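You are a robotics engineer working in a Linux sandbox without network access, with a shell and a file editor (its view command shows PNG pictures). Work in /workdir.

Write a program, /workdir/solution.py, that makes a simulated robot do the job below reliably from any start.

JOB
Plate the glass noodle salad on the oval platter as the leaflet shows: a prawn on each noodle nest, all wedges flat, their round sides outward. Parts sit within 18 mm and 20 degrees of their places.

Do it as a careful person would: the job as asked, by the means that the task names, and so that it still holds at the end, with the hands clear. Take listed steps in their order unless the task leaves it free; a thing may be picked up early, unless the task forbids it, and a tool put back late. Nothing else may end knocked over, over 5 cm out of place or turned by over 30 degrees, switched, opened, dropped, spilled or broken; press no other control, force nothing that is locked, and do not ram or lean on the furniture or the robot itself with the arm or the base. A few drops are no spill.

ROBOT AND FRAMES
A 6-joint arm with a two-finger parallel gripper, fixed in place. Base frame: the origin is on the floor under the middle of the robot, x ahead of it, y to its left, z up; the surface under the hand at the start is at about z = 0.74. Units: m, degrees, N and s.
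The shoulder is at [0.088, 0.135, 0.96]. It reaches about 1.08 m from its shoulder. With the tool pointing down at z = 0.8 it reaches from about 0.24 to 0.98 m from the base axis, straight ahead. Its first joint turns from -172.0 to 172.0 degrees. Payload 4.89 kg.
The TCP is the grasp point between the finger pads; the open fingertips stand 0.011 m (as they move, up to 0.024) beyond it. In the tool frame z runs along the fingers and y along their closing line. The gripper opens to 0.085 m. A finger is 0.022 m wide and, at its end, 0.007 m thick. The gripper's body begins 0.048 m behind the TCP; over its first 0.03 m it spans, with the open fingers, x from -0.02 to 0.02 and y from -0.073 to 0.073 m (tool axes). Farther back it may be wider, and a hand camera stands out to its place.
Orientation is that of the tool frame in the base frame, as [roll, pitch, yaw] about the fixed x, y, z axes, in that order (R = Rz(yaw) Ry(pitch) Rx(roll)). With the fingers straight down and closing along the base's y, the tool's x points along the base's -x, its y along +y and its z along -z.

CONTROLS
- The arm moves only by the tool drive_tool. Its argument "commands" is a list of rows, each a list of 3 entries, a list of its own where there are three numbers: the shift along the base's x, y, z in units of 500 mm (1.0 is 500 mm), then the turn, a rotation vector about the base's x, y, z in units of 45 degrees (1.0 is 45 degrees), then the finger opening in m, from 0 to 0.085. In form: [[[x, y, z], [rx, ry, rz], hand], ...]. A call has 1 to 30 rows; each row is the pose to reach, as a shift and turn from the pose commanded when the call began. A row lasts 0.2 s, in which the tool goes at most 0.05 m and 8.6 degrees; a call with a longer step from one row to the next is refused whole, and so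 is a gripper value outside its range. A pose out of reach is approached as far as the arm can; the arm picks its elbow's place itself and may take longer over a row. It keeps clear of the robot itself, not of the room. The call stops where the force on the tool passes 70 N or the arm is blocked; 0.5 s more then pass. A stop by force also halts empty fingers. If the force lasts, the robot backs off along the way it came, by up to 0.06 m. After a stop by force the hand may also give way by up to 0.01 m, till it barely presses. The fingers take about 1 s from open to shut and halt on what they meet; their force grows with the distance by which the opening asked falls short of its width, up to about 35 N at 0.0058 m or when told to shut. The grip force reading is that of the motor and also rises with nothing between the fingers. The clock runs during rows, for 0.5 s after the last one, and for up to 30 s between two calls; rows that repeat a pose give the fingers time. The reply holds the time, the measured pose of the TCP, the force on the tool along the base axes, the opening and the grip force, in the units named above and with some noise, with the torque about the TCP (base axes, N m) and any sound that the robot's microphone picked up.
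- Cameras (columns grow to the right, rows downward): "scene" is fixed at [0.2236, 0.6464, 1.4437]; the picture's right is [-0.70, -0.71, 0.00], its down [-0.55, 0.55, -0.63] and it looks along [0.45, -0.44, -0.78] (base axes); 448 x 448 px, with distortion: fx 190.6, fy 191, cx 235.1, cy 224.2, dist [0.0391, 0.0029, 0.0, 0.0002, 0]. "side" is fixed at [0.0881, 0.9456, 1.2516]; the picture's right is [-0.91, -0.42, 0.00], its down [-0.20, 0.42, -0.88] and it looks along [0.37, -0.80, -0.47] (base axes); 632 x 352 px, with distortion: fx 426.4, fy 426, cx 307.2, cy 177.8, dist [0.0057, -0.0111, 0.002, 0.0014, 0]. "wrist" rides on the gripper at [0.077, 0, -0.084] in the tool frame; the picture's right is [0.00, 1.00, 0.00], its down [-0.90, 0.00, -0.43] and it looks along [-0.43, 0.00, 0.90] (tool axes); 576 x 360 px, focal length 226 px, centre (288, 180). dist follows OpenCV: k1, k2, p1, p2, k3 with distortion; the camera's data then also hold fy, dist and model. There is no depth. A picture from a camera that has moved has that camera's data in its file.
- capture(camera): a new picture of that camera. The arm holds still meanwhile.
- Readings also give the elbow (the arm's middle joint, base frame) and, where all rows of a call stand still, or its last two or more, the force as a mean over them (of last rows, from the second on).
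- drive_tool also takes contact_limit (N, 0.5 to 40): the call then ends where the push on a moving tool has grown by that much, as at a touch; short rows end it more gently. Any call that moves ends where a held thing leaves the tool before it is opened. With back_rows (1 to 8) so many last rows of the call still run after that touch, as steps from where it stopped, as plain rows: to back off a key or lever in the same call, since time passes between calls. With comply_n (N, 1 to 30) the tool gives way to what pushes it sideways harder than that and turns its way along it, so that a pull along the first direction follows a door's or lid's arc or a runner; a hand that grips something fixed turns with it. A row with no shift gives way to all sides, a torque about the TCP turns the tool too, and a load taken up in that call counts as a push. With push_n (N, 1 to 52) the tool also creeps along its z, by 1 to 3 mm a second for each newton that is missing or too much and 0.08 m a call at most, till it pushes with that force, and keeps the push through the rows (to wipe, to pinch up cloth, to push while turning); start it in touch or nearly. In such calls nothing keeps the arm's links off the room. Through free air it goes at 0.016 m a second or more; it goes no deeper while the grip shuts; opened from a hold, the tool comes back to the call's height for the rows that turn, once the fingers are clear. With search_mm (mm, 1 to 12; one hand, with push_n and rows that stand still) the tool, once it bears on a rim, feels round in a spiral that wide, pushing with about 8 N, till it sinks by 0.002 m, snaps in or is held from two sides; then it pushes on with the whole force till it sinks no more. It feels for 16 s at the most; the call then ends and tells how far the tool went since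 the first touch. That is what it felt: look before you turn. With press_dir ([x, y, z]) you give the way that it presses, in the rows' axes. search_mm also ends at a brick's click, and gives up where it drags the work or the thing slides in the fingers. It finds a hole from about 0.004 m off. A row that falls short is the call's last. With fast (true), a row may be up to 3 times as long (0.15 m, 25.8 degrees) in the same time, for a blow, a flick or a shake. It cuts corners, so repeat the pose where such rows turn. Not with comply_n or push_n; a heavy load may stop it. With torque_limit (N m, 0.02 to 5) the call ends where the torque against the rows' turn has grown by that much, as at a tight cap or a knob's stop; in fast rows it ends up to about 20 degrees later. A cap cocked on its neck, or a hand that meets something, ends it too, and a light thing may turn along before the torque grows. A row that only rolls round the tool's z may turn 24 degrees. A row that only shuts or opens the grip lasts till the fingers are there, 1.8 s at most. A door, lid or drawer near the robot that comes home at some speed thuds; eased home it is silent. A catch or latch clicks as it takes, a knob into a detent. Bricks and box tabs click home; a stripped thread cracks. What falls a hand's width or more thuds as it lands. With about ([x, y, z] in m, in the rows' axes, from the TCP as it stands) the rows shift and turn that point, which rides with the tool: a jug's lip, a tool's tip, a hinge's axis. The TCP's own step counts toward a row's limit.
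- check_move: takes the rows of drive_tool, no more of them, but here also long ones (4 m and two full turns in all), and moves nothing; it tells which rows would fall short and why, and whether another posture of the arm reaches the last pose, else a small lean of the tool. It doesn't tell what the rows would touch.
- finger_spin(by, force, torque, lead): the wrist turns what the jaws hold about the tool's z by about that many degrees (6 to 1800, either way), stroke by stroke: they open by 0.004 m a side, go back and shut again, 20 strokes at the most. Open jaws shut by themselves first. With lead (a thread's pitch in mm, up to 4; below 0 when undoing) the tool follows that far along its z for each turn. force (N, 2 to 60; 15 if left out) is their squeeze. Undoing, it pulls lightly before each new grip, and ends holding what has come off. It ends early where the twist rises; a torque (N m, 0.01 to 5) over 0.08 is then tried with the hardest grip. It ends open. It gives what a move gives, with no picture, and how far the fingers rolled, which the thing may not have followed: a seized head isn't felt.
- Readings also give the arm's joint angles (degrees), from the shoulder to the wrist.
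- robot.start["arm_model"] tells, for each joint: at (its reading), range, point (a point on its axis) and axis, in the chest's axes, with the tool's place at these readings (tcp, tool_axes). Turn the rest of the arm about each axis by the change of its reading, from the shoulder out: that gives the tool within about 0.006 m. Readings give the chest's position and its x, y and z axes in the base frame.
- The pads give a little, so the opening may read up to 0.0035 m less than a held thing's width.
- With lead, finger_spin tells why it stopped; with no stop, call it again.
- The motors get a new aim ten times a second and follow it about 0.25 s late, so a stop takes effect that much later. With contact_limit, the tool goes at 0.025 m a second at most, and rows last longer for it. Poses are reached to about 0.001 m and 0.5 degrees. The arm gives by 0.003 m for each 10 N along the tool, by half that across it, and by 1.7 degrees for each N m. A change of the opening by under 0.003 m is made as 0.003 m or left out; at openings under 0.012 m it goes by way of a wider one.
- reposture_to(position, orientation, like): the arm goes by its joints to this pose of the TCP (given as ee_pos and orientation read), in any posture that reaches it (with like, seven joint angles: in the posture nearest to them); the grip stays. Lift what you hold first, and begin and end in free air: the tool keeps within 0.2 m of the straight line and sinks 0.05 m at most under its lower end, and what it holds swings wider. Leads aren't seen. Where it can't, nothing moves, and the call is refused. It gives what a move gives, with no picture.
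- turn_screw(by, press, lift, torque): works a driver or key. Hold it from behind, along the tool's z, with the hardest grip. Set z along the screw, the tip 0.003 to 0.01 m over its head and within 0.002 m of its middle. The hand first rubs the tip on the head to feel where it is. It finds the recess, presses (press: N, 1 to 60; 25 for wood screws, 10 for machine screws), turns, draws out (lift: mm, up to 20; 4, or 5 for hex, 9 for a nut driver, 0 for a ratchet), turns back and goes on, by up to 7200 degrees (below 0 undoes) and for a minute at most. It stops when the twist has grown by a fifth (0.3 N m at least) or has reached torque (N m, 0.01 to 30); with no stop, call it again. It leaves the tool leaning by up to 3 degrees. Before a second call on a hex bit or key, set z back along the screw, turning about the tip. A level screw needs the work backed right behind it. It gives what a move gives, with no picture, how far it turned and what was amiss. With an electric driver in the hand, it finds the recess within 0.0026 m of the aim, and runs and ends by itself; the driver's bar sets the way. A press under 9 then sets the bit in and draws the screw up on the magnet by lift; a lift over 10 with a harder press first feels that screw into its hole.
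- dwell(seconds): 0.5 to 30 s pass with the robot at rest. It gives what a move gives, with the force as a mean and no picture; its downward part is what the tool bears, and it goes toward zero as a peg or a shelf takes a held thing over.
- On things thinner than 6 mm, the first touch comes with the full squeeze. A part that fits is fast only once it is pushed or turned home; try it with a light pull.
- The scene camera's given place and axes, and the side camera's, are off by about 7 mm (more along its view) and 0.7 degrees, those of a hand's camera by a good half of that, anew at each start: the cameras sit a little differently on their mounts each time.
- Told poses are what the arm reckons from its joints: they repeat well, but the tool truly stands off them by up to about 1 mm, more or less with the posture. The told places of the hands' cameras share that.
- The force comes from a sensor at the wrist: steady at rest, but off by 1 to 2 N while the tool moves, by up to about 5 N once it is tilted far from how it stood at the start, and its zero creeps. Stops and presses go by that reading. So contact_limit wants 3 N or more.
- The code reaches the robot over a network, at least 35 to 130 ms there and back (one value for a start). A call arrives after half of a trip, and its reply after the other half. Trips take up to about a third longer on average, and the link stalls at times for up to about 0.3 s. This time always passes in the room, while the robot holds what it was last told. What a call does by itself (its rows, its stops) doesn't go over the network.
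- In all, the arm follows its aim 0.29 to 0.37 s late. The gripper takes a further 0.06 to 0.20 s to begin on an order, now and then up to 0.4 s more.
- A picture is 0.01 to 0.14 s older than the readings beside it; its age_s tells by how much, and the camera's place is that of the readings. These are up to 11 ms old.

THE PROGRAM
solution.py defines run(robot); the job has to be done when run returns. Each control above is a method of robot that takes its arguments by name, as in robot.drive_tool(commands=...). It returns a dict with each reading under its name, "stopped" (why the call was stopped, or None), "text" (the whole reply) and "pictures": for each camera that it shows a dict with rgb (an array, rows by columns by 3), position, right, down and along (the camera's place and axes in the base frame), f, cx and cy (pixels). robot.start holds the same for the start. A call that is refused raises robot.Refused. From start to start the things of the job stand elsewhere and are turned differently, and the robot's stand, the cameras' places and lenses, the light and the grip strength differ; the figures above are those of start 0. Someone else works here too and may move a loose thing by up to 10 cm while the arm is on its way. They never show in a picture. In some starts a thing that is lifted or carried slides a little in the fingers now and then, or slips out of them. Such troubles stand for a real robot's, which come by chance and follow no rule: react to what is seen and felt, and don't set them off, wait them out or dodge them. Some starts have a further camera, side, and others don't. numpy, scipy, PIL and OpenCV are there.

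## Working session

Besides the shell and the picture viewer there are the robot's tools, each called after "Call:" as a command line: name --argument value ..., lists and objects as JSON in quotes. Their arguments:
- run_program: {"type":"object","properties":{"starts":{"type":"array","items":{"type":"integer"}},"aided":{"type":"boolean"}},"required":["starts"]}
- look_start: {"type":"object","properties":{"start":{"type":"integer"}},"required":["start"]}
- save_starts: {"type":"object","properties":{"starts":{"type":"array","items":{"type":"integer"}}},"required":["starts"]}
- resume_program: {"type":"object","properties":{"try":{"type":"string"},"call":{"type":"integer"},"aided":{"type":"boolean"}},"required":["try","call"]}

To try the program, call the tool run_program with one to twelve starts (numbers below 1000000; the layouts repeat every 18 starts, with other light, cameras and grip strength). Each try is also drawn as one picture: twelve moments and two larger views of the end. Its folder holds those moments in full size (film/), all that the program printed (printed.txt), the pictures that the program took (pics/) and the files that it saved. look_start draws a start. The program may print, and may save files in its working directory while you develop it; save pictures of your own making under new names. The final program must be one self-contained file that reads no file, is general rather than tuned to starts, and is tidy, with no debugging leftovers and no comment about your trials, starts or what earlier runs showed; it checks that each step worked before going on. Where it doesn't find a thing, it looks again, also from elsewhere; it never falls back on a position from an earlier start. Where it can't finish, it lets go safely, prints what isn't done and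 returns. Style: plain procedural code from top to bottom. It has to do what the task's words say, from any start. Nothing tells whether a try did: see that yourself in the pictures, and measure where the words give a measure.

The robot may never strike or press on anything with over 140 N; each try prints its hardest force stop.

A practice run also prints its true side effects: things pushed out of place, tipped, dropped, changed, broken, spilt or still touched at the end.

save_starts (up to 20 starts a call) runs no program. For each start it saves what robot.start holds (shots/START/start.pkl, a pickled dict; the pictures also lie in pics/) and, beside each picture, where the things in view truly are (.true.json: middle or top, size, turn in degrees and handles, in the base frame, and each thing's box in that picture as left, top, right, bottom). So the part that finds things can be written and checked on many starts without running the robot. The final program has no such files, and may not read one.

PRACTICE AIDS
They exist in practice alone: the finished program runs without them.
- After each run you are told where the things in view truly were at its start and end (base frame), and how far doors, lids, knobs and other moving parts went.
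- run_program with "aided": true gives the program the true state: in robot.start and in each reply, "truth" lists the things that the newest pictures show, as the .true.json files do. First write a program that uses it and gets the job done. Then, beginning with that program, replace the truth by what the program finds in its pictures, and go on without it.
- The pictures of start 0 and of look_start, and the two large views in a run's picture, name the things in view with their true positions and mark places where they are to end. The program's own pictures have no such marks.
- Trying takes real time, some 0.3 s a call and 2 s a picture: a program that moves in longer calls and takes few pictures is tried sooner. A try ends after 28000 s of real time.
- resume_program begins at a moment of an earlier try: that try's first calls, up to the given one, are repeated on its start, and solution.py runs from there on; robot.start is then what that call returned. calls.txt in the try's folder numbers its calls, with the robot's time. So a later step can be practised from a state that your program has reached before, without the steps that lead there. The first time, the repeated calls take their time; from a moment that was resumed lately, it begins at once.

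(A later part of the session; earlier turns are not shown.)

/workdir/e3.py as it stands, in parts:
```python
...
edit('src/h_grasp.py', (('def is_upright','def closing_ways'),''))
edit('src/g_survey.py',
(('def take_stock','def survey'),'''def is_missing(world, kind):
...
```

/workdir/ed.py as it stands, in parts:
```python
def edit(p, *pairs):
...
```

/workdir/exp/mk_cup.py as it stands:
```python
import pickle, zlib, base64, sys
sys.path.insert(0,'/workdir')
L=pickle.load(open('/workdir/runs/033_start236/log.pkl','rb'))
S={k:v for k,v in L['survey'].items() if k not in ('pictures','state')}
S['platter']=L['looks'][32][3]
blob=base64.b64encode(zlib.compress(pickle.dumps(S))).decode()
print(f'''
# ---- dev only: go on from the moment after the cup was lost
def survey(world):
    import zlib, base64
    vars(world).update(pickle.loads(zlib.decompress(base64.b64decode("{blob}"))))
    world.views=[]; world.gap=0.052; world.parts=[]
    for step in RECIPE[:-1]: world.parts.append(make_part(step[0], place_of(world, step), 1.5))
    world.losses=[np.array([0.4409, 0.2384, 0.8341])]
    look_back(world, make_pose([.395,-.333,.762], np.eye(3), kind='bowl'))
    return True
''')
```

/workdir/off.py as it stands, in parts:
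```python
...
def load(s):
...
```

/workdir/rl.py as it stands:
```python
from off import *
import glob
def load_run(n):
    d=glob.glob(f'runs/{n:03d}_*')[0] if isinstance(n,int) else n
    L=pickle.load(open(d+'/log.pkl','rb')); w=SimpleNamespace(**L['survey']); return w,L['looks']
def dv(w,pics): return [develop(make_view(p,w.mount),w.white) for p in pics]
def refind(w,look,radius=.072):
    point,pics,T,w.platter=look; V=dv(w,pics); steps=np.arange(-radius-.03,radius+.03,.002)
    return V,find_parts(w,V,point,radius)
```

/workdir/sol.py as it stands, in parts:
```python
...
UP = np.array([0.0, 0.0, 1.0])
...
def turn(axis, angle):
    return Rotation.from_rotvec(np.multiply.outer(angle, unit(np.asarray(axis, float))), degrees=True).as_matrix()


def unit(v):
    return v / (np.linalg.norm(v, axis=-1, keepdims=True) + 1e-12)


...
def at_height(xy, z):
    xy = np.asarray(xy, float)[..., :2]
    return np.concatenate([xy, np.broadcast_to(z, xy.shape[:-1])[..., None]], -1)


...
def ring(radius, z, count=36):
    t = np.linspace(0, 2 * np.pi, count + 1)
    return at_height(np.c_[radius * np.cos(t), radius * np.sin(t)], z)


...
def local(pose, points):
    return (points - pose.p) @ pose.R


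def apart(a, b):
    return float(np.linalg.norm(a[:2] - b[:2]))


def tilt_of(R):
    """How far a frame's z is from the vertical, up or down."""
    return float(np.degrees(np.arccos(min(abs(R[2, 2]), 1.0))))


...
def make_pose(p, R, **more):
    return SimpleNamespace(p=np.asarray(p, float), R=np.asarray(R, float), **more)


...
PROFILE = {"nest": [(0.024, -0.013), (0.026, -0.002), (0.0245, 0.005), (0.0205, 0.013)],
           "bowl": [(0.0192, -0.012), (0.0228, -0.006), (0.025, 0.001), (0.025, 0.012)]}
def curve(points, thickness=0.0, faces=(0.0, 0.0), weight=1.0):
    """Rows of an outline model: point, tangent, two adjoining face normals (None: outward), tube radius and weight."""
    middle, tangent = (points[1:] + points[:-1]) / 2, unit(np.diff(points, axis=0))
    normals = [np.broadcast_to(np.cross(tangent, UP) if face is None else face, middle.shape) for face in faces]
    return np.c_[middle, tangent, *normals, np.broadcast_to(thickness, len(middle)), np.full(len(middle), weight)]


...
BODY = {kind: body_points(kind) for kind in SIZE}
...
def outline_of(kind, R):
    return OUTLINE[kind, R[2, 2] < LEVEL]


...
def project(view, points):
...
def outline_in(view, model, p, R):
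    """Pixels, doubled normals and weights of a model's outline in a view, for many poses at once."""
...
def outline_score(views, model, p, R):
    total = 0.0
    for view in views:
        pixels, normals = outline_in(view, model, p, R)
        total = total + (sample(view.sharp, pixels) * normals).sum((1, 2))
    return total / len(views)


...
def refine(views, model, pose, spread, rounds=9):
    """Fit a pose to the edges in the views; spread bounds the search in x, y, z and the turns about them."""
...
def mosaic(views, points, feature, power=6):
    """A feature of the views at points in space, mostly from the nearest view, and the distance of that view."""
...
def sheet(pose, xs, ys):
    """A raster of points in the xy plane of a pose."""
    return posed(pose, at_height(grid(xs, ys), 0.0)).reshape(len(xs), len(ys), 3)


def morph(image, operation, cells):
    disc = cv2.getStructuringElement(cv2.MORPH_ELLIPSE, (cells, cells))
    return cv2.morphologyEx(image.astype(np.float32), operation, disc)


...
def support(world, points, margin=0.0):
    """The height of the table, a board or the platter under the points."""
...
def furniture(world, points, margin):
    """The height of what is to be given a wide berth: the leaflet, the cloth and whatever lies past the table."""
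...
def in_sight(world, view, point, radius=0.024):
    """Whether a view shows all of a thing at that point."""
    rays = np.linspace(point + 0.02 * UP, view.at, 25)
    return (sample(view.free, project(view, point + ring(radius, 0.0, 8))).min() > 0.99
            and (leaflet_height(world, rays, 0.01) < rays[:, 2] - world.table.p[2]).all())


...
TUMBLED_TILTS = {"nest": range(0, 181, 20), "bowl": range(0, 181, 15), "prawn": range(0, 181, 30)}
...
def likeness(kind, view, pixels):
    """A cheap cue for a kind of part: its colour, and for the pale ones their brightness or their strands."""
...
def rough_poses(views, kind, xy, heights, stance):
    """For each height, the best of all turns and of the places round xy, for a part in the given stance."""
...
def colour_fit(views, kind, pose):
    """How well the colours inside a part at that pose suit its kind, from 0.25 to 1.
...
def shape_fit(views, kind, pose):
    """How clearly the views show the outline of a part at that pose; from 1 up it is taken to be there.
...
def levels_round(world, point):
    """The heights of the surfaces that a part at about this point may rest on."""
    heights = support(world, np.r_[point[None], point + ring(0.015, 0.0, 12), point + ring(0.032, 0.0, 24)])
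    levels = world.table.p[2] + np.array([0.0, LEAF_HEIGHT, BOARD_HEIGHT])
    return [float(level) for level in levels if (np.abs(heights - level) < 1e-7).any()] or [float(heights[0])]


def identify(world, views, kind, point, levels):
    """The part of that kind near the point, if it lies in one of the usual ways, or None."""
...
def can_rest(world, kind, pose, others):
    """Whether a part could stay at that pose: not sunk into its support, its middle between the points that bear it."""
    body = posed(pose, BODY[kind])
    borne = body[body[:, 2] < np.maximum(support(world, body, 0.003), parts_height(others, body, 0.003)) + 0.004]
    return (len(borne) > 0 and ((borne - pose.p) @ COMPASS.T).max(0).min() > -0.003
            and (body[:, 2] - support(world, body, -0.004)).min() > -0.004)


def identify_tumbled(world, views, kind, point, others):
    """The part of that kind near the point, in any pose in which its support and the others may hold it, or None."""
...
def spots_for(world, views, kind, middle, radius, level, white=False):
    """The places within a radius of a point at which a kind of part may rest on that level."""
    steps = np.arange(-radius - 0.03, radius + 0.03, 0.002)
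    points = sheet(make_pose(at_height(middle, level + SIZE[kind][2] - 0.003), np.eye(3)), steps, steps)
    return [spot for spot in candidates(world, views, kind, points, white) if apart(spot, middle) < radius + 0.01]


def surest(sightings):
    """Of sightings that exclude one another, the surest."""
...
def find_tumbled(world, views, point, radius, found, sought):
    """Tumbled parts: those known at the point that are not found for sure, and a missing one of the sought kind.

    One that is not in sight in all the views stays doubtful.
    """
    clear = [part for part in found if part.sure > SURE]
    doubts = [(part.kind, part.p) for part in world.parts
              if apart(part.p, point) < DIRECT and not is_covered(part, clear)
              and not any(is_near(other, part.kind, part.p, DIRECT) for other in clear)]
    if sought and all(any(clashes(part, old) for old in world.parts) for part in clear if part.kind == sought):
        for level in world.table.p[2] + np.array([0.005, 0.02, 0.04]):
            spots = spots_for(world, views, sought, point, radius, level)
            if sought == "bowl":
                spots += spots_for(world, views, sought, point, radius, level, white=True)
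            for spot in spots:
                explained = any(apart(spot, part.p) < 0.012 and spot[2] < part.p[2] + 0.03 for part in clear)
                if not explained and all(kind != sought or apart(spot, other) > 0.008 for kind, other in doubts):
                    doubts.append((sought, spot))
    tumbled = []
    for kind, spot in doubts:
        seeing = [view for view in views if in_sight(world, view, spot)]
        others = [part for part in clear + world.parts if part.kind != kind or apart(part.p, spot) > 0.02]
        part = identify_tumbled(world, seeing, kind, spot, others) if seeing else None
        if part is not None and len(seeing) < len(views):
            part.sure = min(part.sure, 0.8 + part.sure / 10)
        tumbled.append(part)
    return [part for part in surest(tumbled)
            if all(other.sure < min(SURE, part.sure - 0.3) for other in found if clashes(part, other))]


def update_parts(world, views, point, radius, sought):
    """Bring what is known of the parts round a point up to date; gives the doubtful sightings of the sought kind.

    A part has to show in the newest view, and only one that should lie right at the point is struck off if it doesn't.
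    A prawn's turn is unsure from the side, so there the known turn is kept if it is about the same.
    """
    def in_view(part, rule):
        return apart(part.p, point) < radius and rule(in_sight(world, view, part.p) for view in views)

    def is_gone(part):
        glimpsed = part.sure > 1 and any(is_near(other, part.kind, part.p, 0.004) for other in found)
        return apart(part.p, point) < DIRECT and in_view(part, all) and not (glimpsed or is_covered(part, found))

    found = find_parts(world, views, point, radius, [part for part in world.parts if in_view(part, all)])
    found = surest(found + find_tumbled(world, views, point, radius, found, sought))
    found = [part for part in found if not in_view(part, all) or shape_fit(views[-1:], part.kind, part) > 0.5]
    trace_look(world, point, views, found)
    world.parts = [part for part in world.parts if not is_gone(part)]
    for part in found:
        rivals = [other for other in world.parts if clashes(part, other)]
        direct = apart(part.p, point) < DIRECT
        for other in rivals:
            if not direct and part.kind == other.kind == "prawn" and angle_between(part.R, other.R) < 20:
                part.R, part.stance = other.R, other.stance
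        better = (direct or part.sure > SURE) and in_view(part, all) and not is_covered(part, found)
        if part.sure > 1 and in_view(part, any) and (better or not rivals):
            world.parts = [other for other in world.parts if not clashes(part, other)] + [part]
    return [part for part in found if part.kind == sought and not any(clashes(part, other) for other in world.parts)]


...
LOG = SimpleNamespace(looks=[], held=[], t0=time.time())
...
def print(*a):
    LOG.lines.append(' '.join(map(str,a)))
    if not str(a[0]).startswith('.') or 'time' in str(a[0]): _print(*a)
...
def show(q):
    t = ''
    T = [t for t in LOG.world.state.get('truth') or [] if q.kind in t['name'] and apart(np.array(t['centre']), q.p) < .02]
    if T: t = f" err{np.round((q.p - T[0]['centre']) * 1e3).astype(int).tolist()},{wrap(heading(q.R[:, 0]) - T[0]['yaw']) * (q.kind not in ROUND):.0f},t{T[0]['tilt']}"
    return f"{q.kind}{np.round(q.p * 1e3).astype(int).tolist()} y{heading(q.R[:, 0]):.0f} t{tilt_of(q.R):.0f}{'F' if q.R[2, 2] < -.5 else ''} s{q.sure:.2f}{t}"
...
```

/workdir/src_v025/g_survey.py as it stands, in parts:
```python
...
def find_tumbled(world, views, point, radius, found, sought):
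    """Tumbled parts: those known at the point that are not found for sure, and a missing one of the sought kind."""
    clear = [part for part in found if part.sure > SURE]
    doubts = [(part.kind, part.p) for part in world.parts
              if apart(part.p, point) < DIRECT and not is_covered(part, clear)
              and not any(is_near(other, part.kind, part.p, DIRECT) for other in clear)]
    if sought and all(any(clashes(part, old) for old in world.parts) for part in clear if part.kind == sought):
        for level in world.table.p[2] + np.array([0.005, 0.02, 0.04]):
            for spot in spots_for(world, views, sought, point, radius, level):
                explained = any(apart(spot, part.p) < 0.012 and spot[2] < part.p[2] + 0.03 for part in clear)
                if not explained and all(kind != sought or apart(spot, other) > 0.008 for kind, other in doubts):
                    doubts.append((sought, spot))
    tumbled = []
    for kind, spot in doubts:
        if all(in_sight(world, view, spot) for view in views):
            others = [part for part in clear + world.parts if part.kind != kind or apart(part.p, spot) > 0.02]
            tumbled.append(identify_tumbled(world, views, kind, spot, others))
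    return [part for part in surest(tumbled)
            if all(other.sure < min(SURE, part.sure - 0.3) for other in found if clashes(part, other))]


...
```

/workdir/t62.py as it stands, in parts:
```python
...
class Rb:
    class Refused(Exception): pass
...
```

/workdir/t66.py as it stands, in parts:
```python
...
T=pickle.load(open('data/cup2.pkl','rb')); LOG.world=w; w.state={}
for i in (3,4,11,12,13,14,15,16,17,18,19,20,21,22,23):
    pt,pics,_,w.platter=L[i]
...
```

```bash
cd /workdir && export OMP_NUM_THREADS=1 OPENBLAS_NUM_THREADS=1; cat > t67.py <<'EOF'
from rl import *
w,L=load_run('runs/034_start236')
T=pickle.load(open('data/cup2.pkl','rb')); LOG.world=w; w.state={}
for i in (3,15,16):
    pt,pics,_,w.platter=L[i]; w.parts=[]
    V=dv(w,pics); so=.09 if i<11 else .15; radius=.02+.8*so
    spot=min(spots_for(w,V,'bowl',pt,radius,w.table.p[2]+.005,True),key=lambda s:apart(s,T.p))
    views=[v for v in V if in_sight(w,v,spot)]; print(i,np.round((spot-T.p)*1e3),len(views))
    if not views: continue
    kind='bowl'; point=spot
    around = np.r_[point[None], point + ring(0.015, 0.0, 12)]
    floors = support(w, around); levels = np.arange(floors.min(), floors.max() + 0.003, 0.005); print(levels)
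    rough=[]
    for tilt in TUMBLED_TILTS[kind]:
        stance = turn([1, 0, 0], tilt)
        rough += rough_poses(views, kind, point, levels - (BODY[kind] @ stance[2]).min(), stance)
    rough.sort(key=lambda pose: -pose.score * colour_fit(views, kind, pose))
    for start in rough[:8]:
        pose = refine(views, outline_of(kind, start.R), start, [0.001, 0.001, 0.002, 7, 7, 7], 14)
        print('  ',round(np.degrees(np.arccos(start.R[2,2]))),round(start.score,2),np.round((pose.p-T.p)*1e3),round(np.degrees(np.arccos(pose.R[2,2]))),round(shape_fit(views,kind,pose),2),round(colour_fit(views,kind,pose),2),can_rest(w,kind,pose,[]))
EOF
python3 t67.py
```

```text
3 [-2.  4.  4.] 1
[0.75]
   165 0.53 [-0.  0.  1.] 178 1.42 1.0 True
   180 0.53 [0. 0. 0.] 179 1.46 1.0 True
   150 0.49 [-2.  4. 15.] 170 0.97 1.0 False
   75 0.47 [-15.  -7.  11.] 74 0.09 1.0 True
   135 0.43 [-2.  4. 15.] 169 0.99 1.0 False
   120 0.41 [3. 4. 8.] 128 0.88 1.0 False
   105 0.37 [1. 5. 9.] 119 0.87 1.0 False
   60 0.31 [2. 1. 9.] 28 0.98 0.25 False
15 [-4.  4.  4.] 1
[0.75]
   180 0.67 [-0.  0. -0.] 179 1.45 1.0 True
   165 0.58 [-0.  0. -0.] 179 1.44 1.0 True
   150 0.56 [-3. -0.  1.] 153 1.18 1.0 False
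   120 0.54 [-4. -4.  2.] 118 1.23 1.0 False
   135 0.52 [-4. -4.  2.] 119 1.23 1.0 False
   105 0.5 [-4. -4.  2.] 119 1.22 1.0 False
   60 0.39 [  1. -19.   2.] 70 0.4 1.0 False
   90 0.39 [-5. -5.  3.] 115 1.17 1.0 False
16 [-6. -0.  4.] 1
[0.75]
   180 0.63 [ 2. -1. -4.] 169 1.37 1.0 False
   165 0.52 [ 1. -1. -4.] 169 1.39 1.0 False
   150 0.48 [-4. -1. -4.] 122 1.21 1.0 False
   135 0.47 [-3. -1. -5.] 126 1.19 1.0 False
   120 0.45 [-4. -2. -3.] 121 1.22 1.0 False
   105 0.42 [-4.  0. -3.] 118 1.15 1.0 False
   60 0.39 [-4.  1. 12.] 39 1.03 0.25 False
   90 0.31 [-3.  1. -4.] 125 1.07 1.0 False
```

```bash
cd /workdir && export OMP_NUM_THREADS=1 OPENBLAS_NUM_THREADS=1; cat > e4.py <<'EOF'
from ed import edit
edit('src/g_survey.py',
('''    """Tumbled parts: those known at the point that are not found for sure, and a missing one of the sought kind.

    One that is not in sight in all the views stays doubtful.
    """
''','''    """Tumbled parts: those known at the point that are not found for sure, and a missing one of the sought kind."""
'''),
('''        part = identify_tumbled(world, seeing, kind, spot, others) if seeing else None
        if part is not None and len(seeing) < len(views):
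            part.sure = min(part.sure, 0.8 + part.sure / 10)
        tumbled.append(part)
''','''        tumbled.append(identify_tumbled(world, seeing, kind, spot, others) if seeing else None)
'''),
('''    found = surest(found + find_tumbled(world, views, point, radius, found, sought))
''','''    tumbled = find_tumbled(world, views, point, radius, found, sought)
    found = surest(found + tumbled)
    for part in tumbled:
        part.sure = part.sure if in_view(part, all) else min(part.sure, 1.0)
'''),
('''    A prawn's turn is unsure from the side, so there the known turn is kept if it is about the same.
''','''    A tumbled part stays doubtful unless all views show it. A prawn's turn is unsure from the side, so there the known
    turn is kept if it is about the same.
'''))
EOF
python3 e4.py && ./build.sh && cat > t68.py <<'EOF'
from rl import *
import sol
def cands(world, views, kind, points, cells):
    cue, distance = mosaic(views, points, lambda view, pixels: likeness("onion", view, pixels), 2)
    if cells: cue = morph(cue, cv2.MORPH_OPEN, cells)
    cue = morph(cue, cv2.MORPH_TOPHAT, 33)
    cue = cv2.GaussianBlur(cue, (0, 0), 5)
    peaks = (cue == cv2.dilate(cue, np.ones((11, 11)))) & (cue > 0.14) & (distance < 0.7)
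    peaks &= (furniture(world, points, -0.01) == 0) & (local(world.table, points)[..., 0] > world.near - 0.01)
    return points[peaks], cue[peaks]
f,rb=pickle.load(open('data/cup.pkl','rb')); T1=f.p-.012*f.R[:,2]; T2=pickle.load(open('data/cup2.pkl','rb')).p
w,L=load_run('runs/034_start236')
for i,T in ((0,T1),(1,T1),(3,T2),(4,T2),(13,T2),(15,T2),(16,T2),(20,T2),(21,T2),(22,T2)):
    pt,pics,_,w.platter=L[i]; V=dv(w,pics); radius=.092 if i<11 else .14
    steps = np.arange(-radius - 0.03, radius + 0.03, 0.002)
    out=[]
    for cells in (0,9,13,15):
        n=0; best=[]
        for level in w.table.p[2]+np.array([.005,.02,.04]):
            points = sheet(make_pose(at_height(pt, level + .021), np.eye(3)), steps, steps)
            P,c=cands(w,V,'bowl',points,cells); k=np.linalg.norm(P[:,:2]-pt[:2],axis=1)<radius+.01; P,c=P[k],c[k]; n+=len(P)
            best+=[(round(apart(p,T)*1e3),round(float(cc),2)) for p,cc in zip(P,c) if apart(p,T)<.025]
        out.append((cells,n,min(best,default=None)))
    print(i,out)
EOF
python3 t68.py
```

```text
0 [(0, 10, (6, 1.3)), (9, 12, (6, 1.28)), (13, 10, (5, 1.27)), (15, 8, (6, 1.26))]
1 [(0, 10, (2, 1.51)), (9, 13, (2, 1.45)), (13, 13, (2, 1.44)), (15, 12, (2, 1.44))]
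3 [(0, 6, (4, 1.13)), (9, 7, (0, 1.02)), (13, 9, (3, 0.98)), (15, 10, (3, 0.97))]
4 [(0, 22, None), (9, 20, None), (13, 18, None), (15, 15, None)]
13 [(0, 26, None), (9, 18, None), (13, 17, None), (15, 17, None)]
15 [(0, 21, (6, 0.63)), (9, 24, (5, 0.6)), (13, 21, (5, 0.58)), (15, 19, (5, 0.54))]
16 [(0, 30, (6, 1.07)), (9, 23, (4, 0.99)), (13, 20, (2, 0.98)), (15, 18, (2, 0.97))]
20 [(0, 35, None), (9, 32, None), (13, 26, None), (15, 25, None)]
21 [(0, 36, None), (9, 31, None), (13, 26, None), (15, 23, None)]
22 [(0, 37, None), (9, 36, (24, 0.65)), (13, 26, (24, 0.64)), (15, 22, (24, 0.62))]
```

```bash
cd /workdir && export OMP_NUM_THREADS=1 OPENBLAS_NUM_THREADS=1; sed -i 's/for i in (3,4,11,12,13,14,15,16,17,18,19,20,21,22,23)/for i in (3,15,16)/' t66.py && python3 t66.py; cat >> exp/mk_cup.py <<'EOF'
print('''
def search(world, step): raise world.robot.Refused("dev: no search")
''')
EOF
python3 exp/mk_cup.py > exp/cup.py; cat sol.py exp/cup.py > solution.py; python3 -c "import ast;ast.parse(open('solution.py').read())"
```

```text
3 0.049 [([0.0, 0.0, 0.0], 179, 1.0)] [] 14.4
15 0.126 [([-0.0, 0.0, -1.0], 179, 1.0), ([70.0, -191.0, 13.0], 120, 0.98)] [] 57.5
16 0.08 [([-8.0, 8.0, 14.0], 89, 0.75)] [] 31.0
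```

Call:
resume_program --try "033_start236" --call 729

```text
start 236: the program ran to its end; ended at 1099 s after 188 calls; force stops 0; side effects: none; picture: runs/035_start236/film.png
truly, at the start (base frame, m): oval platter middle [0.516, 0.084, 0.751], turned -86.0 degrees; glass noodle nest middle [0.338, -0.145, 0.763], turned -146.0 degrees; prawn middle [0.574, -0.176, 0.757], turned 122.0 degrees; glass noodle nest middle [0.456, -0.196, 0.763], turned -64.0 degrees; prawn middle [0.524, -0.272, 0.757], turned 116.0 degrees; glass noodle nest middle [0.691, -0.312, 0.753], turned -162.0 degrees; prawn middle [0.657, -0.144, 0.752], turned 90.0 degrees; tomato wedge middle [0.332, 0.064, 0.746], turned 145.0 degrees; onion wedge middle [0.39, 0.461, 0.756], turned 35.0 degrees; tomato wedge middle [0.452, 0.33, 0.756], turned -107.0 degrees; onion wedge middle [0.441, 0.39, 0.756], turned 29.0 degrees; tomato wedge middle [0.537, 0.357, 0.756], turned 43.0 degrees; onion wedge middle [0.528, 0.42, 0.756], turned -107.0 degrees; tomato wedge middle [0.758, 0.439, 0.746], turned 116.0 degrees; onion wedge middle [0.6, 0.462, 0.756], turned -173.0 degrees; lime wedge middle [0.481, -0.345, 0.756], turned 113.0 degrees
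truly, at the end (base frame, m): oval platter middle [0.516, 0.084, 0.751], turned -86.0 degrees; glass noodle nest middle [0.511, 0.143, 0.759], turned -154.0 degrees; prawn middle [0.521, 0.028, 0.779], turned -6.0 degrees; glass noodle nest middle [0.517, 0.085, 0.759], turned -74.0 degrees; prawn middle [0.513, 0.144, 0.779], turned -87.0 degrees; glass noodle nest middle [0.523, 0.026, 0.759], turned -158.0 degrees; prawn middle [0.516, 0.087, 0.779], turned -41.0 degrees; tomato wedge middle [0.455, 0.158, 0.752], turned 94.0 degrees; onion wedge middle [0.577, 0.012, 0.752], turned -86.0 degrees; tomato wedge middle [0.455, 0.108, 0.752], turned 94.0 degrees; onion wedge middle [0.567, 0.167, 0.752], turned -86.0 degrees; tomato wedge middle [0.458, 0.054, 0.752], turned 94.0 degrees; onion wedge middle [0.575, 0.114, 0.752], turned -86.0 degrees; tomato wedge middle [0.466, 0.003, 0.752], turned 94.0 degrees; onion wedge middle [0.578, 0.063, 0.752], turned -86.0 degrees; lime wedge middle [0.547, -0.031, 0.752], turned -176.0 degrees
The bowl did not come up.
. time 1098.6 real 946
```

```bash
cd /workdir && cut -c1-260 runs/035_start236/trace.txt | grep -v "^. end" | head -60; cat ends.py; python3 ends.py 035
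```

```text
. look0 bowl[405, 262, 759] y163 t14F s1.52 | tomato[455, 160, 752] y95 t0 s1.76
. table [0.3621, -0.2313, 0.5715, -0.6615, 0.7474] boards ['[0.2287, 0.3092]', '[0.309, 0.188]'] leaflet [0.7199, 0.076, 0.74]
. step ('bowl', -0.115, 0.0, 0) 1 874.7
. look1 bowl[405, 262, 758] y-2 t15F s1.63
. plan bowl cost 11.2 width 0.0500 entry 0.0630 snug False lean 38 rel [-0.0061, 0.0106, 0.0113] goal [0.5183, 0.3351, 0.7786] STAGE
. down None [-0.5188, -0.1998, -0.2658] [-0.9, 1.3, -1.7]
. grip 0.047 0.0484 [40.2]
. grip 0.0466 0.0484 [19.9]
. short stopped in row 6: the held thing left the tool; the commanded pose is now the measured one [0.3981, 0.2687, 0.8372] [-0.8, 0.5, -2.6] 0.0456 0.0 928.7 [0.0001, 0.0004, 0.0] [40.7, 18.3, 0.0, 129.0, 143.2, 128.4, 106.8] []
. held bowl 0.58 f0.0 []
. placed [0.3, 0.2, 0.1292] None [-0.9, 0.9, -1.6] 0.1
The bowl did not come up.
. look2 bowl[393, 270, 760] y166 t18F s1.60
. step ('bowl', -0.115, 0.0, 0) 2 942.1
. look3 bowl[393, 270, 760] y-166 t18F s1.62
. plan bowl cost 10.6 width 0.0498 entry 0.0628 snug False lean 42 rel [-0.0037, -0.0137, 0.0096] goal [0.5183, 0.3351, 0.7736] STAGE
. down None [0.0894, -0.1727, -1.0663] [-0.1, 1.0, -0.9]
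. grip 0.0468 0.0488 [19.0]
. grip 0.0464 0.0488 [19.3]
. held bowl None f18.5 []
. way [[-203, -109, 92], [-235, 22, 89]]
. held bowl None f19.6 []
. placed [0.012, 0.1799, 0.0778] None [2.8, -3.5, 4.2] 18.6
. look4 bowl[518, 337, 773] y-178 t58 s1.18
. step ('bowl', -0.115, 0.0, 0) 3 996.4
. look5 bowl[517, 337, 762] y0 t0 s0.99
. plan bowl cost 7.4 width 0.0500 entry 0.0630 snug False lean 32 rel [0.0, -0.0065, 0.0143] goal [0.5183, 0.3351, 0.7717] STAGE
. down None [0.0013, -0.1488, 0.0302] [0.8, -1.7, 2.0]
. grip 0.047 0.0488 [19.2]
. grip 0.0466 0.0488 [19.8]
. held bowl None f19.6 []
. way [[-249, 19, 98], [-241, 19, 94]]
. held bowl None f20.2 []
. placed [-0.0706, -0.0508, 0.3903] None [2.9, -2.4, 3.1] 19.7
. look6 bowl[518, 330, 762] y0 t0 s1.72
. step ('bowl', -0.115, 0.0, 0) 4 1037.4
. look7 bowl[518, 330, 762] y0 t0 s1.52
. plan bowl cost 1.3 width 0.0500 entry 0.0630 snug False lean 0 rel [0.0, 0.0, 0.016] goal [0.5081, 0.1998, 0.7585] 
. down None [-0.1363, -0.2216, -0.2667] [-0.2, -0.1, 0.5]
. grip 0.047 0.0488 [40.0]
. held bowl None f39.8 []
. way [[-244, 19, 88], [-115, 0, 88]]
. held bowl None f40.0 []
. platter [0.0332, 0.0417, 0.0] 0.0796 44
. placed [-0.036, 0.2837, 0.2] None [0.1, -0.1, 0.0] 39.6
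. platter [0.0977, -0.2276, 0.0] 0.0875 128
. look8 bowl[509, 200, 758] y0 t0 s1.72 | prawn[514, 146, 779] y-86 t0 s1.47 | tomato[456, 160, 752] y94 t0 s1.62 | onion[568, 169, 752] y-86 t0 s1.67
. platter [-0.1609, -0.3152, 0.0] 0.0041 132
. look9 prawn[521, 29, 779] y-4 t0 s1.75 | onion[577, 13, 752] y-86 t0 s1.62 | tomato[466, 4, 752] y94 t0 s1.64 | prawn[517, 88, 779] y-42 t0 s1.76 | lime[504, -33, 752] y-176 t0 s1.68 | lime[547, -30, 752] y-176 t0 s1.70 | tomato[458, 55, 752] y94 t0 s1.64
. platter [-0.3486, -0.1851, 0.0] 0.0448 148
. look10 prawn[516, 88, 779] y-39 t0 s1.70 | prawn[521, 29, 779] y-7 t0 s1.55 | prawn[462, 106, 779] y-86 t0 s0.72 | prawn[513, 146, 779] y-87 t0 s1.81 | tomato[458, 56, 752] y91 t0 s1.56 | onion[579, 64, 752] y-86 t0 s1.63 | tomato[455, 109, 752] y94 t0 s1.56
. platter [-0.2006, -0.0379, 0.0] 0.0953 142
. look11 prawn[513, 145, 779] y-86 t0 s1.62 | prawn[516, 88, 779] y-40 t0 s1.64 | bowl[508, 201, 758] y0 t0 s1.70 | tomato[455, 160, 752] y94 t0 s1.49 | onion[567, 168, 752] y-86 t0 s1.50 | tomato[454, 110, 752] y90 t0 s1.52 | onion[575, 116, 752] y-85 t0 s1.6
. platter [-0.7116, -0.005, 0.0] 0.1113 134
. look12 tomato[455, 159, 752] y94 t0 s1.54 | tomato[455, 110, 752] y94 t0 s1.66 | prawn[513, 146, 779] y-82 t0 s1.53 | bowl[508, 201, 758] y0 t0 s1.82 | prawn[516, 88, 779] y-36 t0 s1.52
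. platter [-0.2865, -0.274, 0.0] 0.0114 137
. look13 tomato[458, 55, 752] y94 t0 s1.56 | tomato[466, 4, 752] y94 t0 s1.62 | tomato[455, 110, 752] y94 t0 s1.61 | prawn[521, 29, 779] y-5 t0 s1.59
. time 1098.6 real 946
# last film frames of a run's tries, cropped: python ends.py 026
import sys,glob,cv2,numpy as np,json
ims=[]
for d in sorted(glob.glob(f'runs/{sys.argv[1]}_*')):
    f=sorted(glob.glob(d+'/pics/*_wrist.png'),key=lambda f:int(f.split('/')[-1].split('_')[0]))
    row=[]
    for g in (f[-3],f[-1]):
        im=cv2.resize(cv2.imread(g),None,fx=.55,fy=.55,interpolation=cv2.INTER_AREA); cv2.putText(im,d[-3:],(4,16),0,.55,(255,255,255),2); row.append(im)
    ims.append(np.hstack(row))
while len(ims)%3: ims.append(ims[0]*0)
cv2.imwrite('pics/a.png',np.vstack([np.hstack(ims[i:i+3]) for i in range(0,len(ims),3)]))
```

View /workdir/pics/a.png

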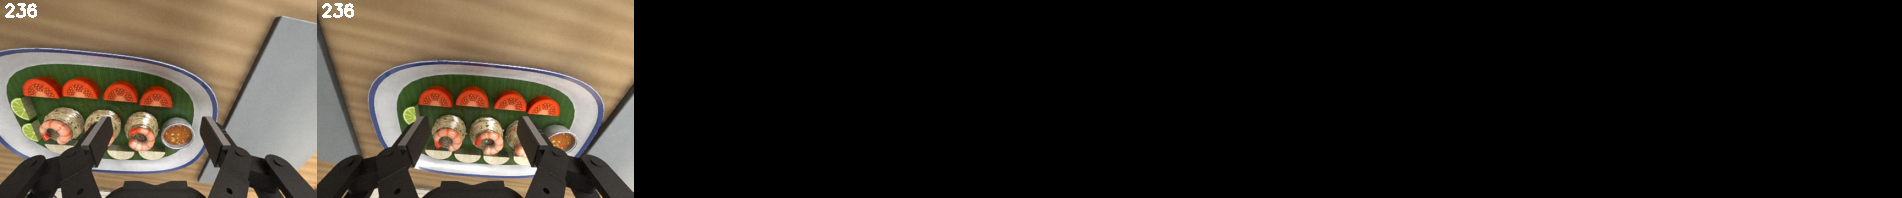

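```bash
cd /workdir && export OMP_NUM_THREADS=1 OPENBLAS_NUM_THREADS=1; cat > t69.py <<'EOF'
from rl import *
from PIL import Image
w,L=load_run('runs/035_start236'); LOG.world=w; w.state={}; w.parts=[]
rows=[]
for i in (4,5,6):
    pt,pics,_,w.platter=L[i]; V=dv(w,pics)
    t=identify_tumbled(w,V,'bowl',pt,[]); u=identify(w,V,'bowl',pt,levels_round(w,pt))
    print(i,[q and (show(q),[round(shape_fit([v],'bowl',q),2) for v in V],round(colour_fit(V,'bowl',q),2)) for q in (t,u)])
    row=[]
    for v in V:
        c=project(v,pt[None])[0]; x,y=int(c[0])-70,max(int(c[1])-70,0)
        im=cv2.resize(v.picture['rgb'][y:y+140,x:x+140],None,fx=3,fy=3,interpolation=cv2.INTER_CUBIC); row.append(im.copy())
        px,n=outline_in(v,outline_of('bowl',t.R),t.p[None],t.R[None])
        for q,m in zip(px[0],n[0]):
            if np.abs(m).sum()>0: cv2.circle(im,(int((q[0]-x+.5)*3),int((q[1]-y+.5)*3)),1,(0,0,255),-1)
        row.append(im)
    rows.append(np.hstack(row))
Image.fromarray(np.vstack(rows)).save('pics/a.png')
EOF
python3 t69.py
```

```text
4 [('bowl[518, 337, 773] y-178 t58 s1.18', [np.float64(1.17), np.float64(0.98)], 1.0), ('bowl[517, 340, 762] y0 t0 s0.78', [np.float64(0.68), np.float64(0.88)], 1.0)]
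5 [('bowl[517, 336, 763] y4 t6 s1.15', [np.float64(0.71), np.float64(1.39)], 1.0), ('bowl[517, 337, 762] y0 t0 s0.99', [np.float64(0.57), np.float64(1.41)], 1.0)]
6 [('bowl[518, 330, 762] y1 t1 s1.83', [np.float64(1.71), np.float64(1.79)], np.float32(0.99)), ('bowl[518, 330, 762] y0 t0 s1.72', [np.float64(1.68), np.float64(1.76)], 1.0)]
```

View /workdir/pics/a.png

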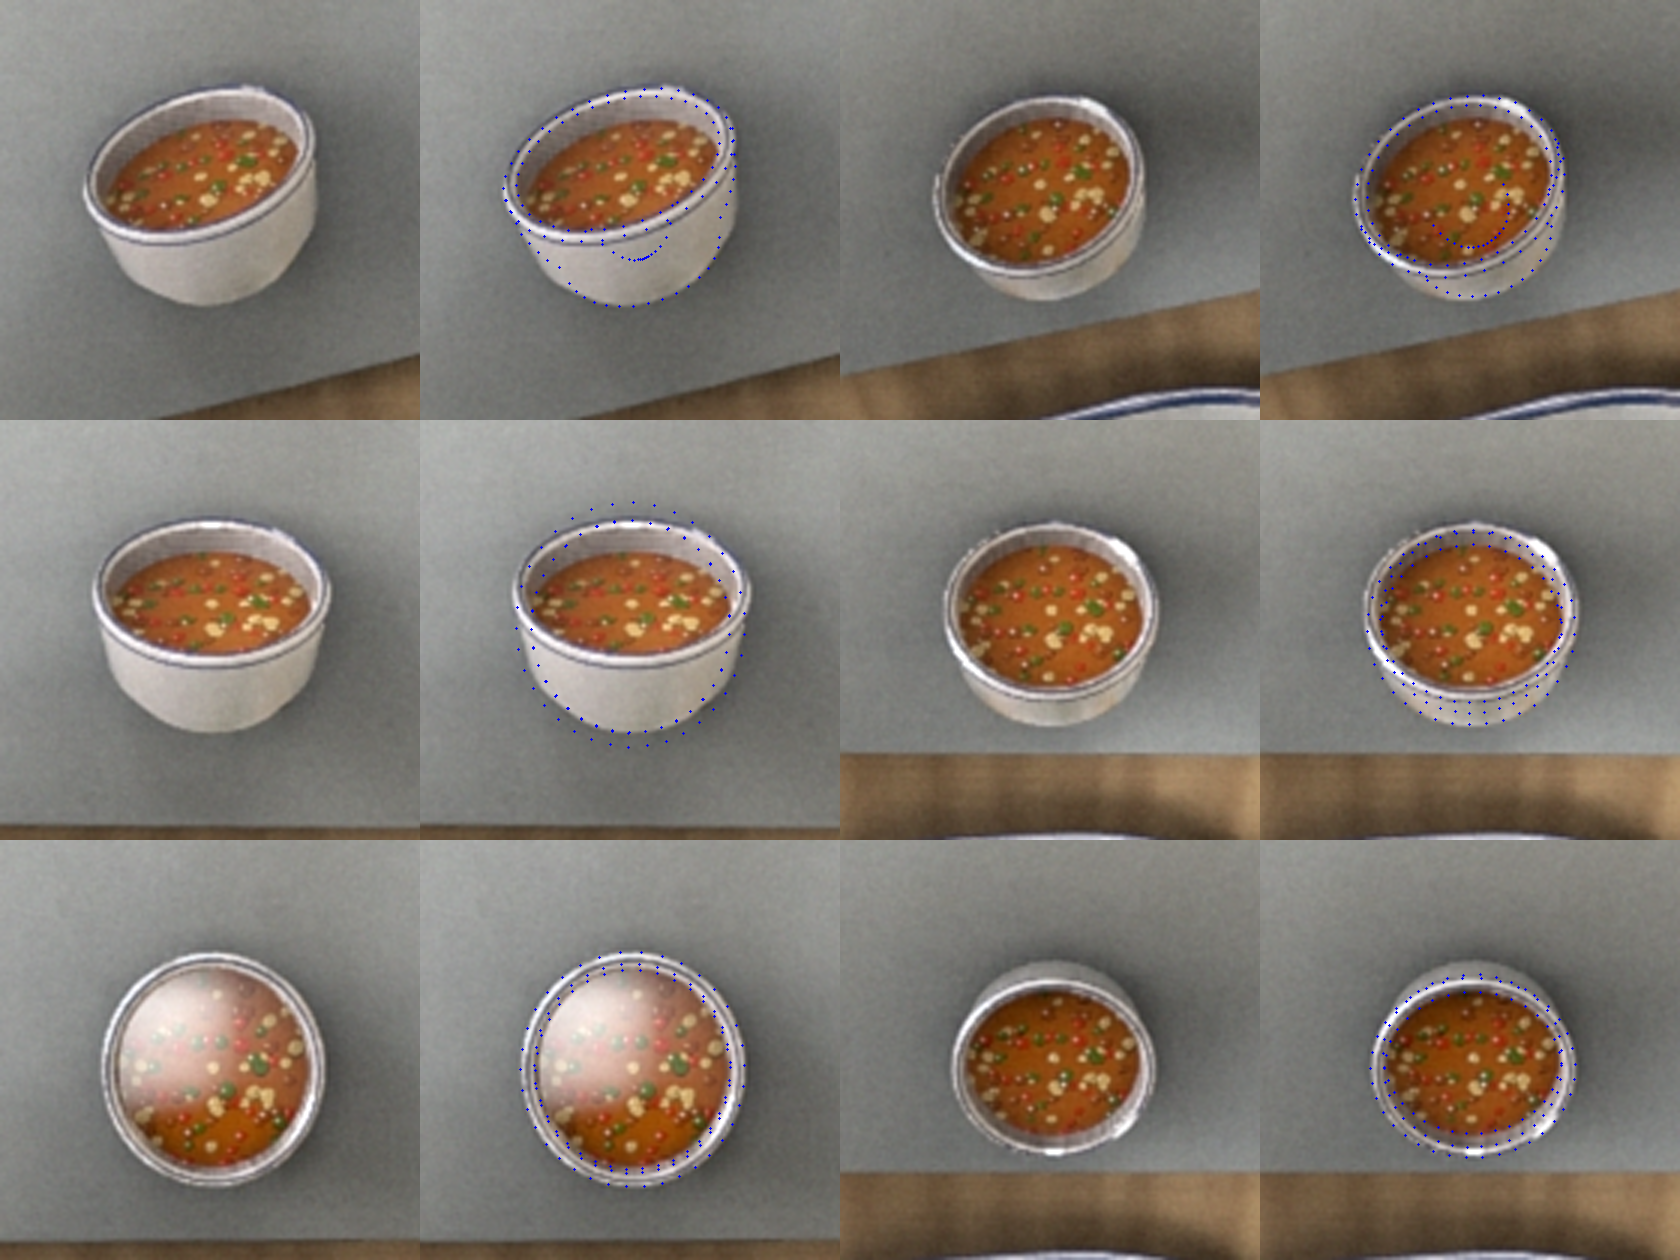

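```bash
cd /workdir && export OMP_NUM_THREADS=1 OPENBLAS_NUM_THREADS=1; echo stock; grep -h "^. stock" runs/0{2[3-9],3[0-3]}_*/trace.txt 2>/dev/null | grep -o "bowl\[[^|]*" | grep -o "s[0-9.]*" | sort | tr '\n' ' '; echo; echo direct; grep -h -o -E "^. look[0-9]+ bowl\[[^|]*" runs/0{2[3-9],3[0-3]}_*/trace.txt | grep -o " s[0-9.]*" | sort | tr '\n' ' '
cat > t70.py <<'EOF'
from rl import *
w,L=load_run('runs/035_start236'); LOG.world=w; w.state={}; w.parts=[]
V4=dv(w,L[4][1]); T=identify_tumbled(w,V4,'bowl',L[4][0],[])
V5=dv(w,L[5][1]); T=refine(V4+V5,outline_of('bowl',T.R),T,[.001,.001,.001,3,3,3]); print(T.p,tilt_of(T.R))
pickle.dump(T,open('data/cup3.pkl','wb'))
print([round(shape_fit([v],'bowl',T),2) for v in V4+V5],colour_fit(V5,'bowl',T),can_rest(w,'bowl',T,[]))
EOF
echo; python3 t70.py
```

```text
stock
s1.17 s1.18 s1.23 s1.25 s1.29 s1.29 s1.31 s1.32 s1.32 s1.34 s1.35 s1.36 s1.36 s1.38 s1.38 s1.39 s1.40 s1.41 s1.42 s1.42 s1.43 s1.43 s1.44 s1.44 s1.46 s1.49 s1.49 s1.50 s1.51 s1.53 s1.53 s1.55 s1.58 s1.58 s1.62 s1.62 s1.71 
direct
 s0.79  s1.01  s1.02  s1.03  s1.14  s1.14  s1.19  s1.20  s1.20  s1.26  s1.27  s1.31  s1.36  s1.42  s1.43  s1.49  s1.49  s1.52  s1.53  s1.54  s1.56  s1.57  s1.57  s1.61  s1.61  s1.63  s1.64  s1.64  s1.65  s1.66  s1.66  s1.67  s1.67  s1.67  s1.69  s1.69  s1.70  s1.71  s1.71  s1.72  s1.72  s1.73  s1.74  s1.74  s1.74  s1.75  s1.75  s1.75  s1.76  s1.77  s1.77  s1.77  s1.78  s1.78  s1.78  s1.78  s1.79  s1.79  s1.80  s1.80  s1.80  s1.81  s1.82  s1.82  s1.83  s1.83  s1.85  s1.86  s1.87  s1.87  s1.88  s1.88  s1.89  s1.89  s1.89  s1.91  s1.93  s1.93  s1.95  s1.97  s1.97  s2.02  s2.10 
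[0.51736389 0.33659298 0.77183773] 57.93231724162076
[np.float64(1.06), np.float64(0.99), np.float64(1.03), np.float64(0.98)] 1.0 True
```

```bash
cd /workdir && export OMP_NUM_THREADS=1 OPENBLAS_NUM_THREADS=1; cat > t71.py <<'EOF'
from rl import *
w,L=load_run('runs/035_start236'); w2,L2=load_run('runs/034_start236')
f,rb=pickle.load(open('data/cup.pkl','rb')); T1=make_pose(f.p-.012*f.R[:,2],f.R@turn([1,0,0],180))
T2=pickle.load(open('data/cup2.pkl','rb')); T3=pickle.load(open('data/cup3.pkl','rb'))
sets=[(T1,dv(w,L[0][1]+L[1][1])),(T2,dv(w2,[L2[2][1][1],L2[3][1][1],L2[15][1][0],L2[16][1][1]])),(T3,dv(w,L[4][1]+L[5][1]))]
top=.012
def model(b,rim,foot,inner,extra):
    radii, levels = np.array(PROFILE['bowl']).T
    axis = np.linspace(-top * UP, top * UP, 9); side = np.interp((axis[1:, 2] + axis[:-1, 2]) / 2, levels, radii)
    e=[curve(ring(radii[0], -top), faces=(-UP, None if foot else -UP)), curve(ring(*rim), faces=(UP, None)), curve(axis, side), curve(axis[::-1], side[::-1])]
    r=ring(0.0075, 0.001)[::-1]; mid=(r[1:]+r[:-1])/2; n=-unit(mid*[1,1,0])-b*UP
    e+=[curve(r,0.0175,faces=(n,n)), curve(ring(*inner), faces=(UP, UP))]
    return e+extra
for name,args in dict(now=(0,(.025,top),1,(.0221,top),[]),b1=(1,(.025,top),1,(.0221,top),[]),b2=(2,(.025,top),1,(.0221,top),[]),
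    b1r=(1,(.0255,top-.0007),1,(.0221,top-.0007),[]), b1r2=(1,(.0253,top-.0007),1,(.0225,top-.0007),[])).items():
    e=model(*args); M=np.concatenate(e); out=[]
    for T,V in sets:
        P=refine(V,M,T,[.0005,.0005,.0005,1,1,1]); out.append(round(P.score/.4,2))
        per=[]
        for c in e:
            with np.errstate(all='ignore'): per.append(np.round(np.nanmean([outline_score([v],c,P.p[None],P.R[None])[0] for v in V]),2))
        out.append(np.array(per).tolist())
    print(name,out)
EOF
python3 t71.py 2>&1 | grep -v -i warn; grep -H -B1 -E "^. look[0-9]+ bowl\[[^|]* s(0\.|1\.[0-3])" runs/0{2[3-9],3[0-3]}_*/trace.txt | cut -c1-150 | head -40
```

```text
  with np.errstate(all='ignore'): per.append(np.round(np.nanmean([outline_score([v],c,P.p[None],P.R[None])[0] for v in V]),2))
now [1.45, [0.6, 0.71, 0.38, 0.4, 0.61, nan], 1.39, [0.59, 0.75, 0.26, 0.24, 0.66, nan], 1.09, [0.38, 0.53, 0.27, 0.37, -0.03, 0.66]]
b1 [1.35, [0.6, 0.71, 0.38, 0.4, 0.49, nan], 1.38, [0.58, 0.77, 0.25, 0.24, 0.61, nan], 1.24, [0.38, 0.53, 0.27, 0.37, 0.04, 0.66]]
b2 [1.35, [0.6, 0.71, 0.38, 0.4, 0.49, nan], 1.38, [0.58, 0.77, 0.25, 0.24, 0.61, nan], 1.3, [0.37, 0.54, 0.27, 0.37, nan, 0.66]]
b1r [1.31, [0.59, 0.59, 0.38, 0.4, 0.49, nan], 1.35, [0.58, 0.57, 0.26, 0.23, 0.6, nan], 1.2, [0.33, 0.52, 0.25, 0.34, 0.04, 0.65]]
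b1r2 [1.33, [0.59, 0.66, 0.38, 0.4, 0.49, nan], 1.36, [0.58, 0.67, 0.26, 0.24, 0.6, nan], 1.23, [0.36, 0.56, 0.27, 0.34, 0.05, 0.63]]
runs/023_start142/trace.txt-. check 5 [0.2564, -0.1387, 0.776] 34  row 4, 5 (row 4: the arm would meet the robot's body; short by 0.008 m and 0.0 degr
runs/023_start142/trace.txt:. look34 bowl[276, -139, 758] y0 t20 s1.31
--
runs/024_start128/trace.txt-. step ('bowl', -0.115, 0.0, 0) 1 1145.3
runs/024_start128/trace.txt:. look54 bowl[395, -333, 762] y0 t0 s1.02
--
runs/025_start108/trace.txt-. step ('bowl', -0.115, 0.0, 0) 1 1057.4
runs/025_start108/trace.txt:. look42 bowl[355, -345, 762] y0 t0 s1.03
--
runs/025_start114/trace.txt-. platter [0.0788, 0.3731, 0.0] 0.1061 165
runs/025_start114/trace.txt:. look45 bowl[611, 116, 758] y0 t0 s1.19 | lime[614, 66, 752] y-83 t0 s0.79 | prawn[556, 110, 779] y-171 t0 s1.39 | onion[
--
runs/025_start116/trace.txt-. step ('bowl', -0.115, 0.0, 0) 1 1282.6
runs/025_start116/trace.txt:. look48 bowl[370, -328, 761] y-0 t26 s1.36
--
runs/025_start117/trace.txt-. step ('bowl', -0.115, 0.0, 0) 1 949.0
runs/025_start117/trace.txt:. look38 bowl[536, 61, 762] y0 t0 s1.27
--
runs/029_start128/trace.txt-. step ('bowl', -0.115, 0.0, 0) 1 833.7
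runs/029_start128/trace.txt:. look32 bowl[394, -333, 762] y0 t0 s1.14
--
runs/029_start34/trace.txt-. check 5 [0.2561, -0.1381, 0.7763] 33  row 4, 5 (row 4: the arm would meet the robot's body; short by 0.013 m and 0.0 degr
runs/029_start34/trace.txt:. look32 bowl[274, -138, 759] y-0 t19 s1.26
--
runs/029_start34/trace.txt-. platter [-0.135, 0.1927, 0.0] 0.0871 140
runs/029_start34/trace.txt:. look33 bowl[333, 197, 758] y0 t0 s1.01 | prawn[382, 168, 779] y-32 t0 s1.55 err[0, 1, 0],-2,t0 | tomato[336, 130, 752] y1
--
runs/033_start239/trace.txt-. platter [0.3919, 0.3311, 0.0] 0.0678 66
runs/033_start239/trace.txt:. look37 bowl[542, 146, 758] y0 t0 s1.20 | prawn[543, 89, 779] y-90 t0 s1.84 | onion[599, 113, 752] y-88 t0 s1.79 | tomato
--
runs/033_start240/trace.txt-. platter [0.3583, -0.1368, 0.0] 0.0537 162
runs/033_start240/trace.txt:. look35 bowl[611, 118, 758] y0 t0 s1.14 | prawn[579, 156, 779] y-14 t0 s0.77 | prawn[558, 113, 779] y-120 t0 s1.09 | onio
--
runs/033_start242/trace.txt-. step ('bowl', -0.115, 0.0, 0) 1 899.8
runs/033_start242/trace.txt:. look37 bowl[368, -329, 759] y-0 t20 s1.20
--
runs/033_start243/trace.txt-. step ('bowl', -0.115, 0.0, 0) 1 901.2
runs/033_start243/trace.txt:. look34 bowl[534, 60, 762] y0 t0 s0.79
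```

```bash
cd /workdir && export OMP_NUM_THREADS=1 OPENBLAS_NUM_THREADS=1; cat > t72.py <<'EOF'
from rl import *
from PIL import Image
cases=[('024_start128',54,[395,-333,762]),('025_start108',42,[355,-345,762]),('025_start114',45,[611,116,758]),('025_start117',38,[536,61,762]),('029_start34',33,[333,197,758]),('033_start239',37,[542,146,758]),('033_start240',35,[611,118,758]),('033_start242',37,[368,-329,759]),('033_start243',34,[534,60,762])]
rows=[]
for d,i,p in cases:
    w,L=load_run('runs/'+d); LOG.world=w; w.state={}; w.parts=[]
    pt,pics,_,w.platter=L[i]; V=dv(w,pics); p=np.array(p)/1e3
    q=identify(w,V,'bowl',p,levels_round(w,p))
    print(d,i,round(apart(pt,p),3),q and (show(q),[round(float(shape_fit([v],'bowl',q)),2) for v in V],[round(float(colour_fit([v],'bowl',q)),2) for v in V]))
    row=[]
    for v in V:
        c=project(v,p[None])[0]; row.append(cv2.resize(cv2.getRectSubPix(v.picture['rgb'],(120,120),tuple(map(float,c))),None,fx=1.5,fy=1.5,interpolation=cv2.INTER_CUBIC))
    rows.append(np.vstack(row))
Image.fromarray(np.hstack(rows)).save('pics/a.png')
EOF
python3 t72.py
```

```text
024_start128 54 0.001 ('bowl[395, -333, 762] y0 t0 s1.03', [1.63, 1.45], [0.76, 0.39])
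025_start108 42 0.006 ('bowl[355, -345, 762] y0 t0 s1.03', [1.17, 0.88], [1.0, 1.0])
025_start114 45 0.001 ('bowl[611, 116, 758] y0 t0 s1.22', [1.45, 1.76], [0.25, 0.93])
025_start117 38 0.001 ('bowl[536, 61, 762] y0 t0 s1.27', [1.61, 1.42], [1.0, 0.25])
029_start34 33 0.001 ('bowl[333, 197, 758] y0 t0 s0.98', [1.24, 1.65], [0.25, 0.82])
033_start239 37 0.002 ('bowl[542, 146, 758] y0 t0 s1.20', [1.7, 1.68], [0.25, 0.86])
033_start240 35 0.001 ('bowl[611, 118, 758] y0 t0 s1.14', [1.52, 1.41], [0.25, 0.95])
033_start242 37 0.005 ('bowl[368, -329, 759] y-0 t19 s1.16', [1.29, 1.04], [1.0, 1.0])
033_start243 34 0.0 ('bowl[534, 61, 762] y0 t0 s0.78', [1.69, 1.5], [0.57, 0.25])
```

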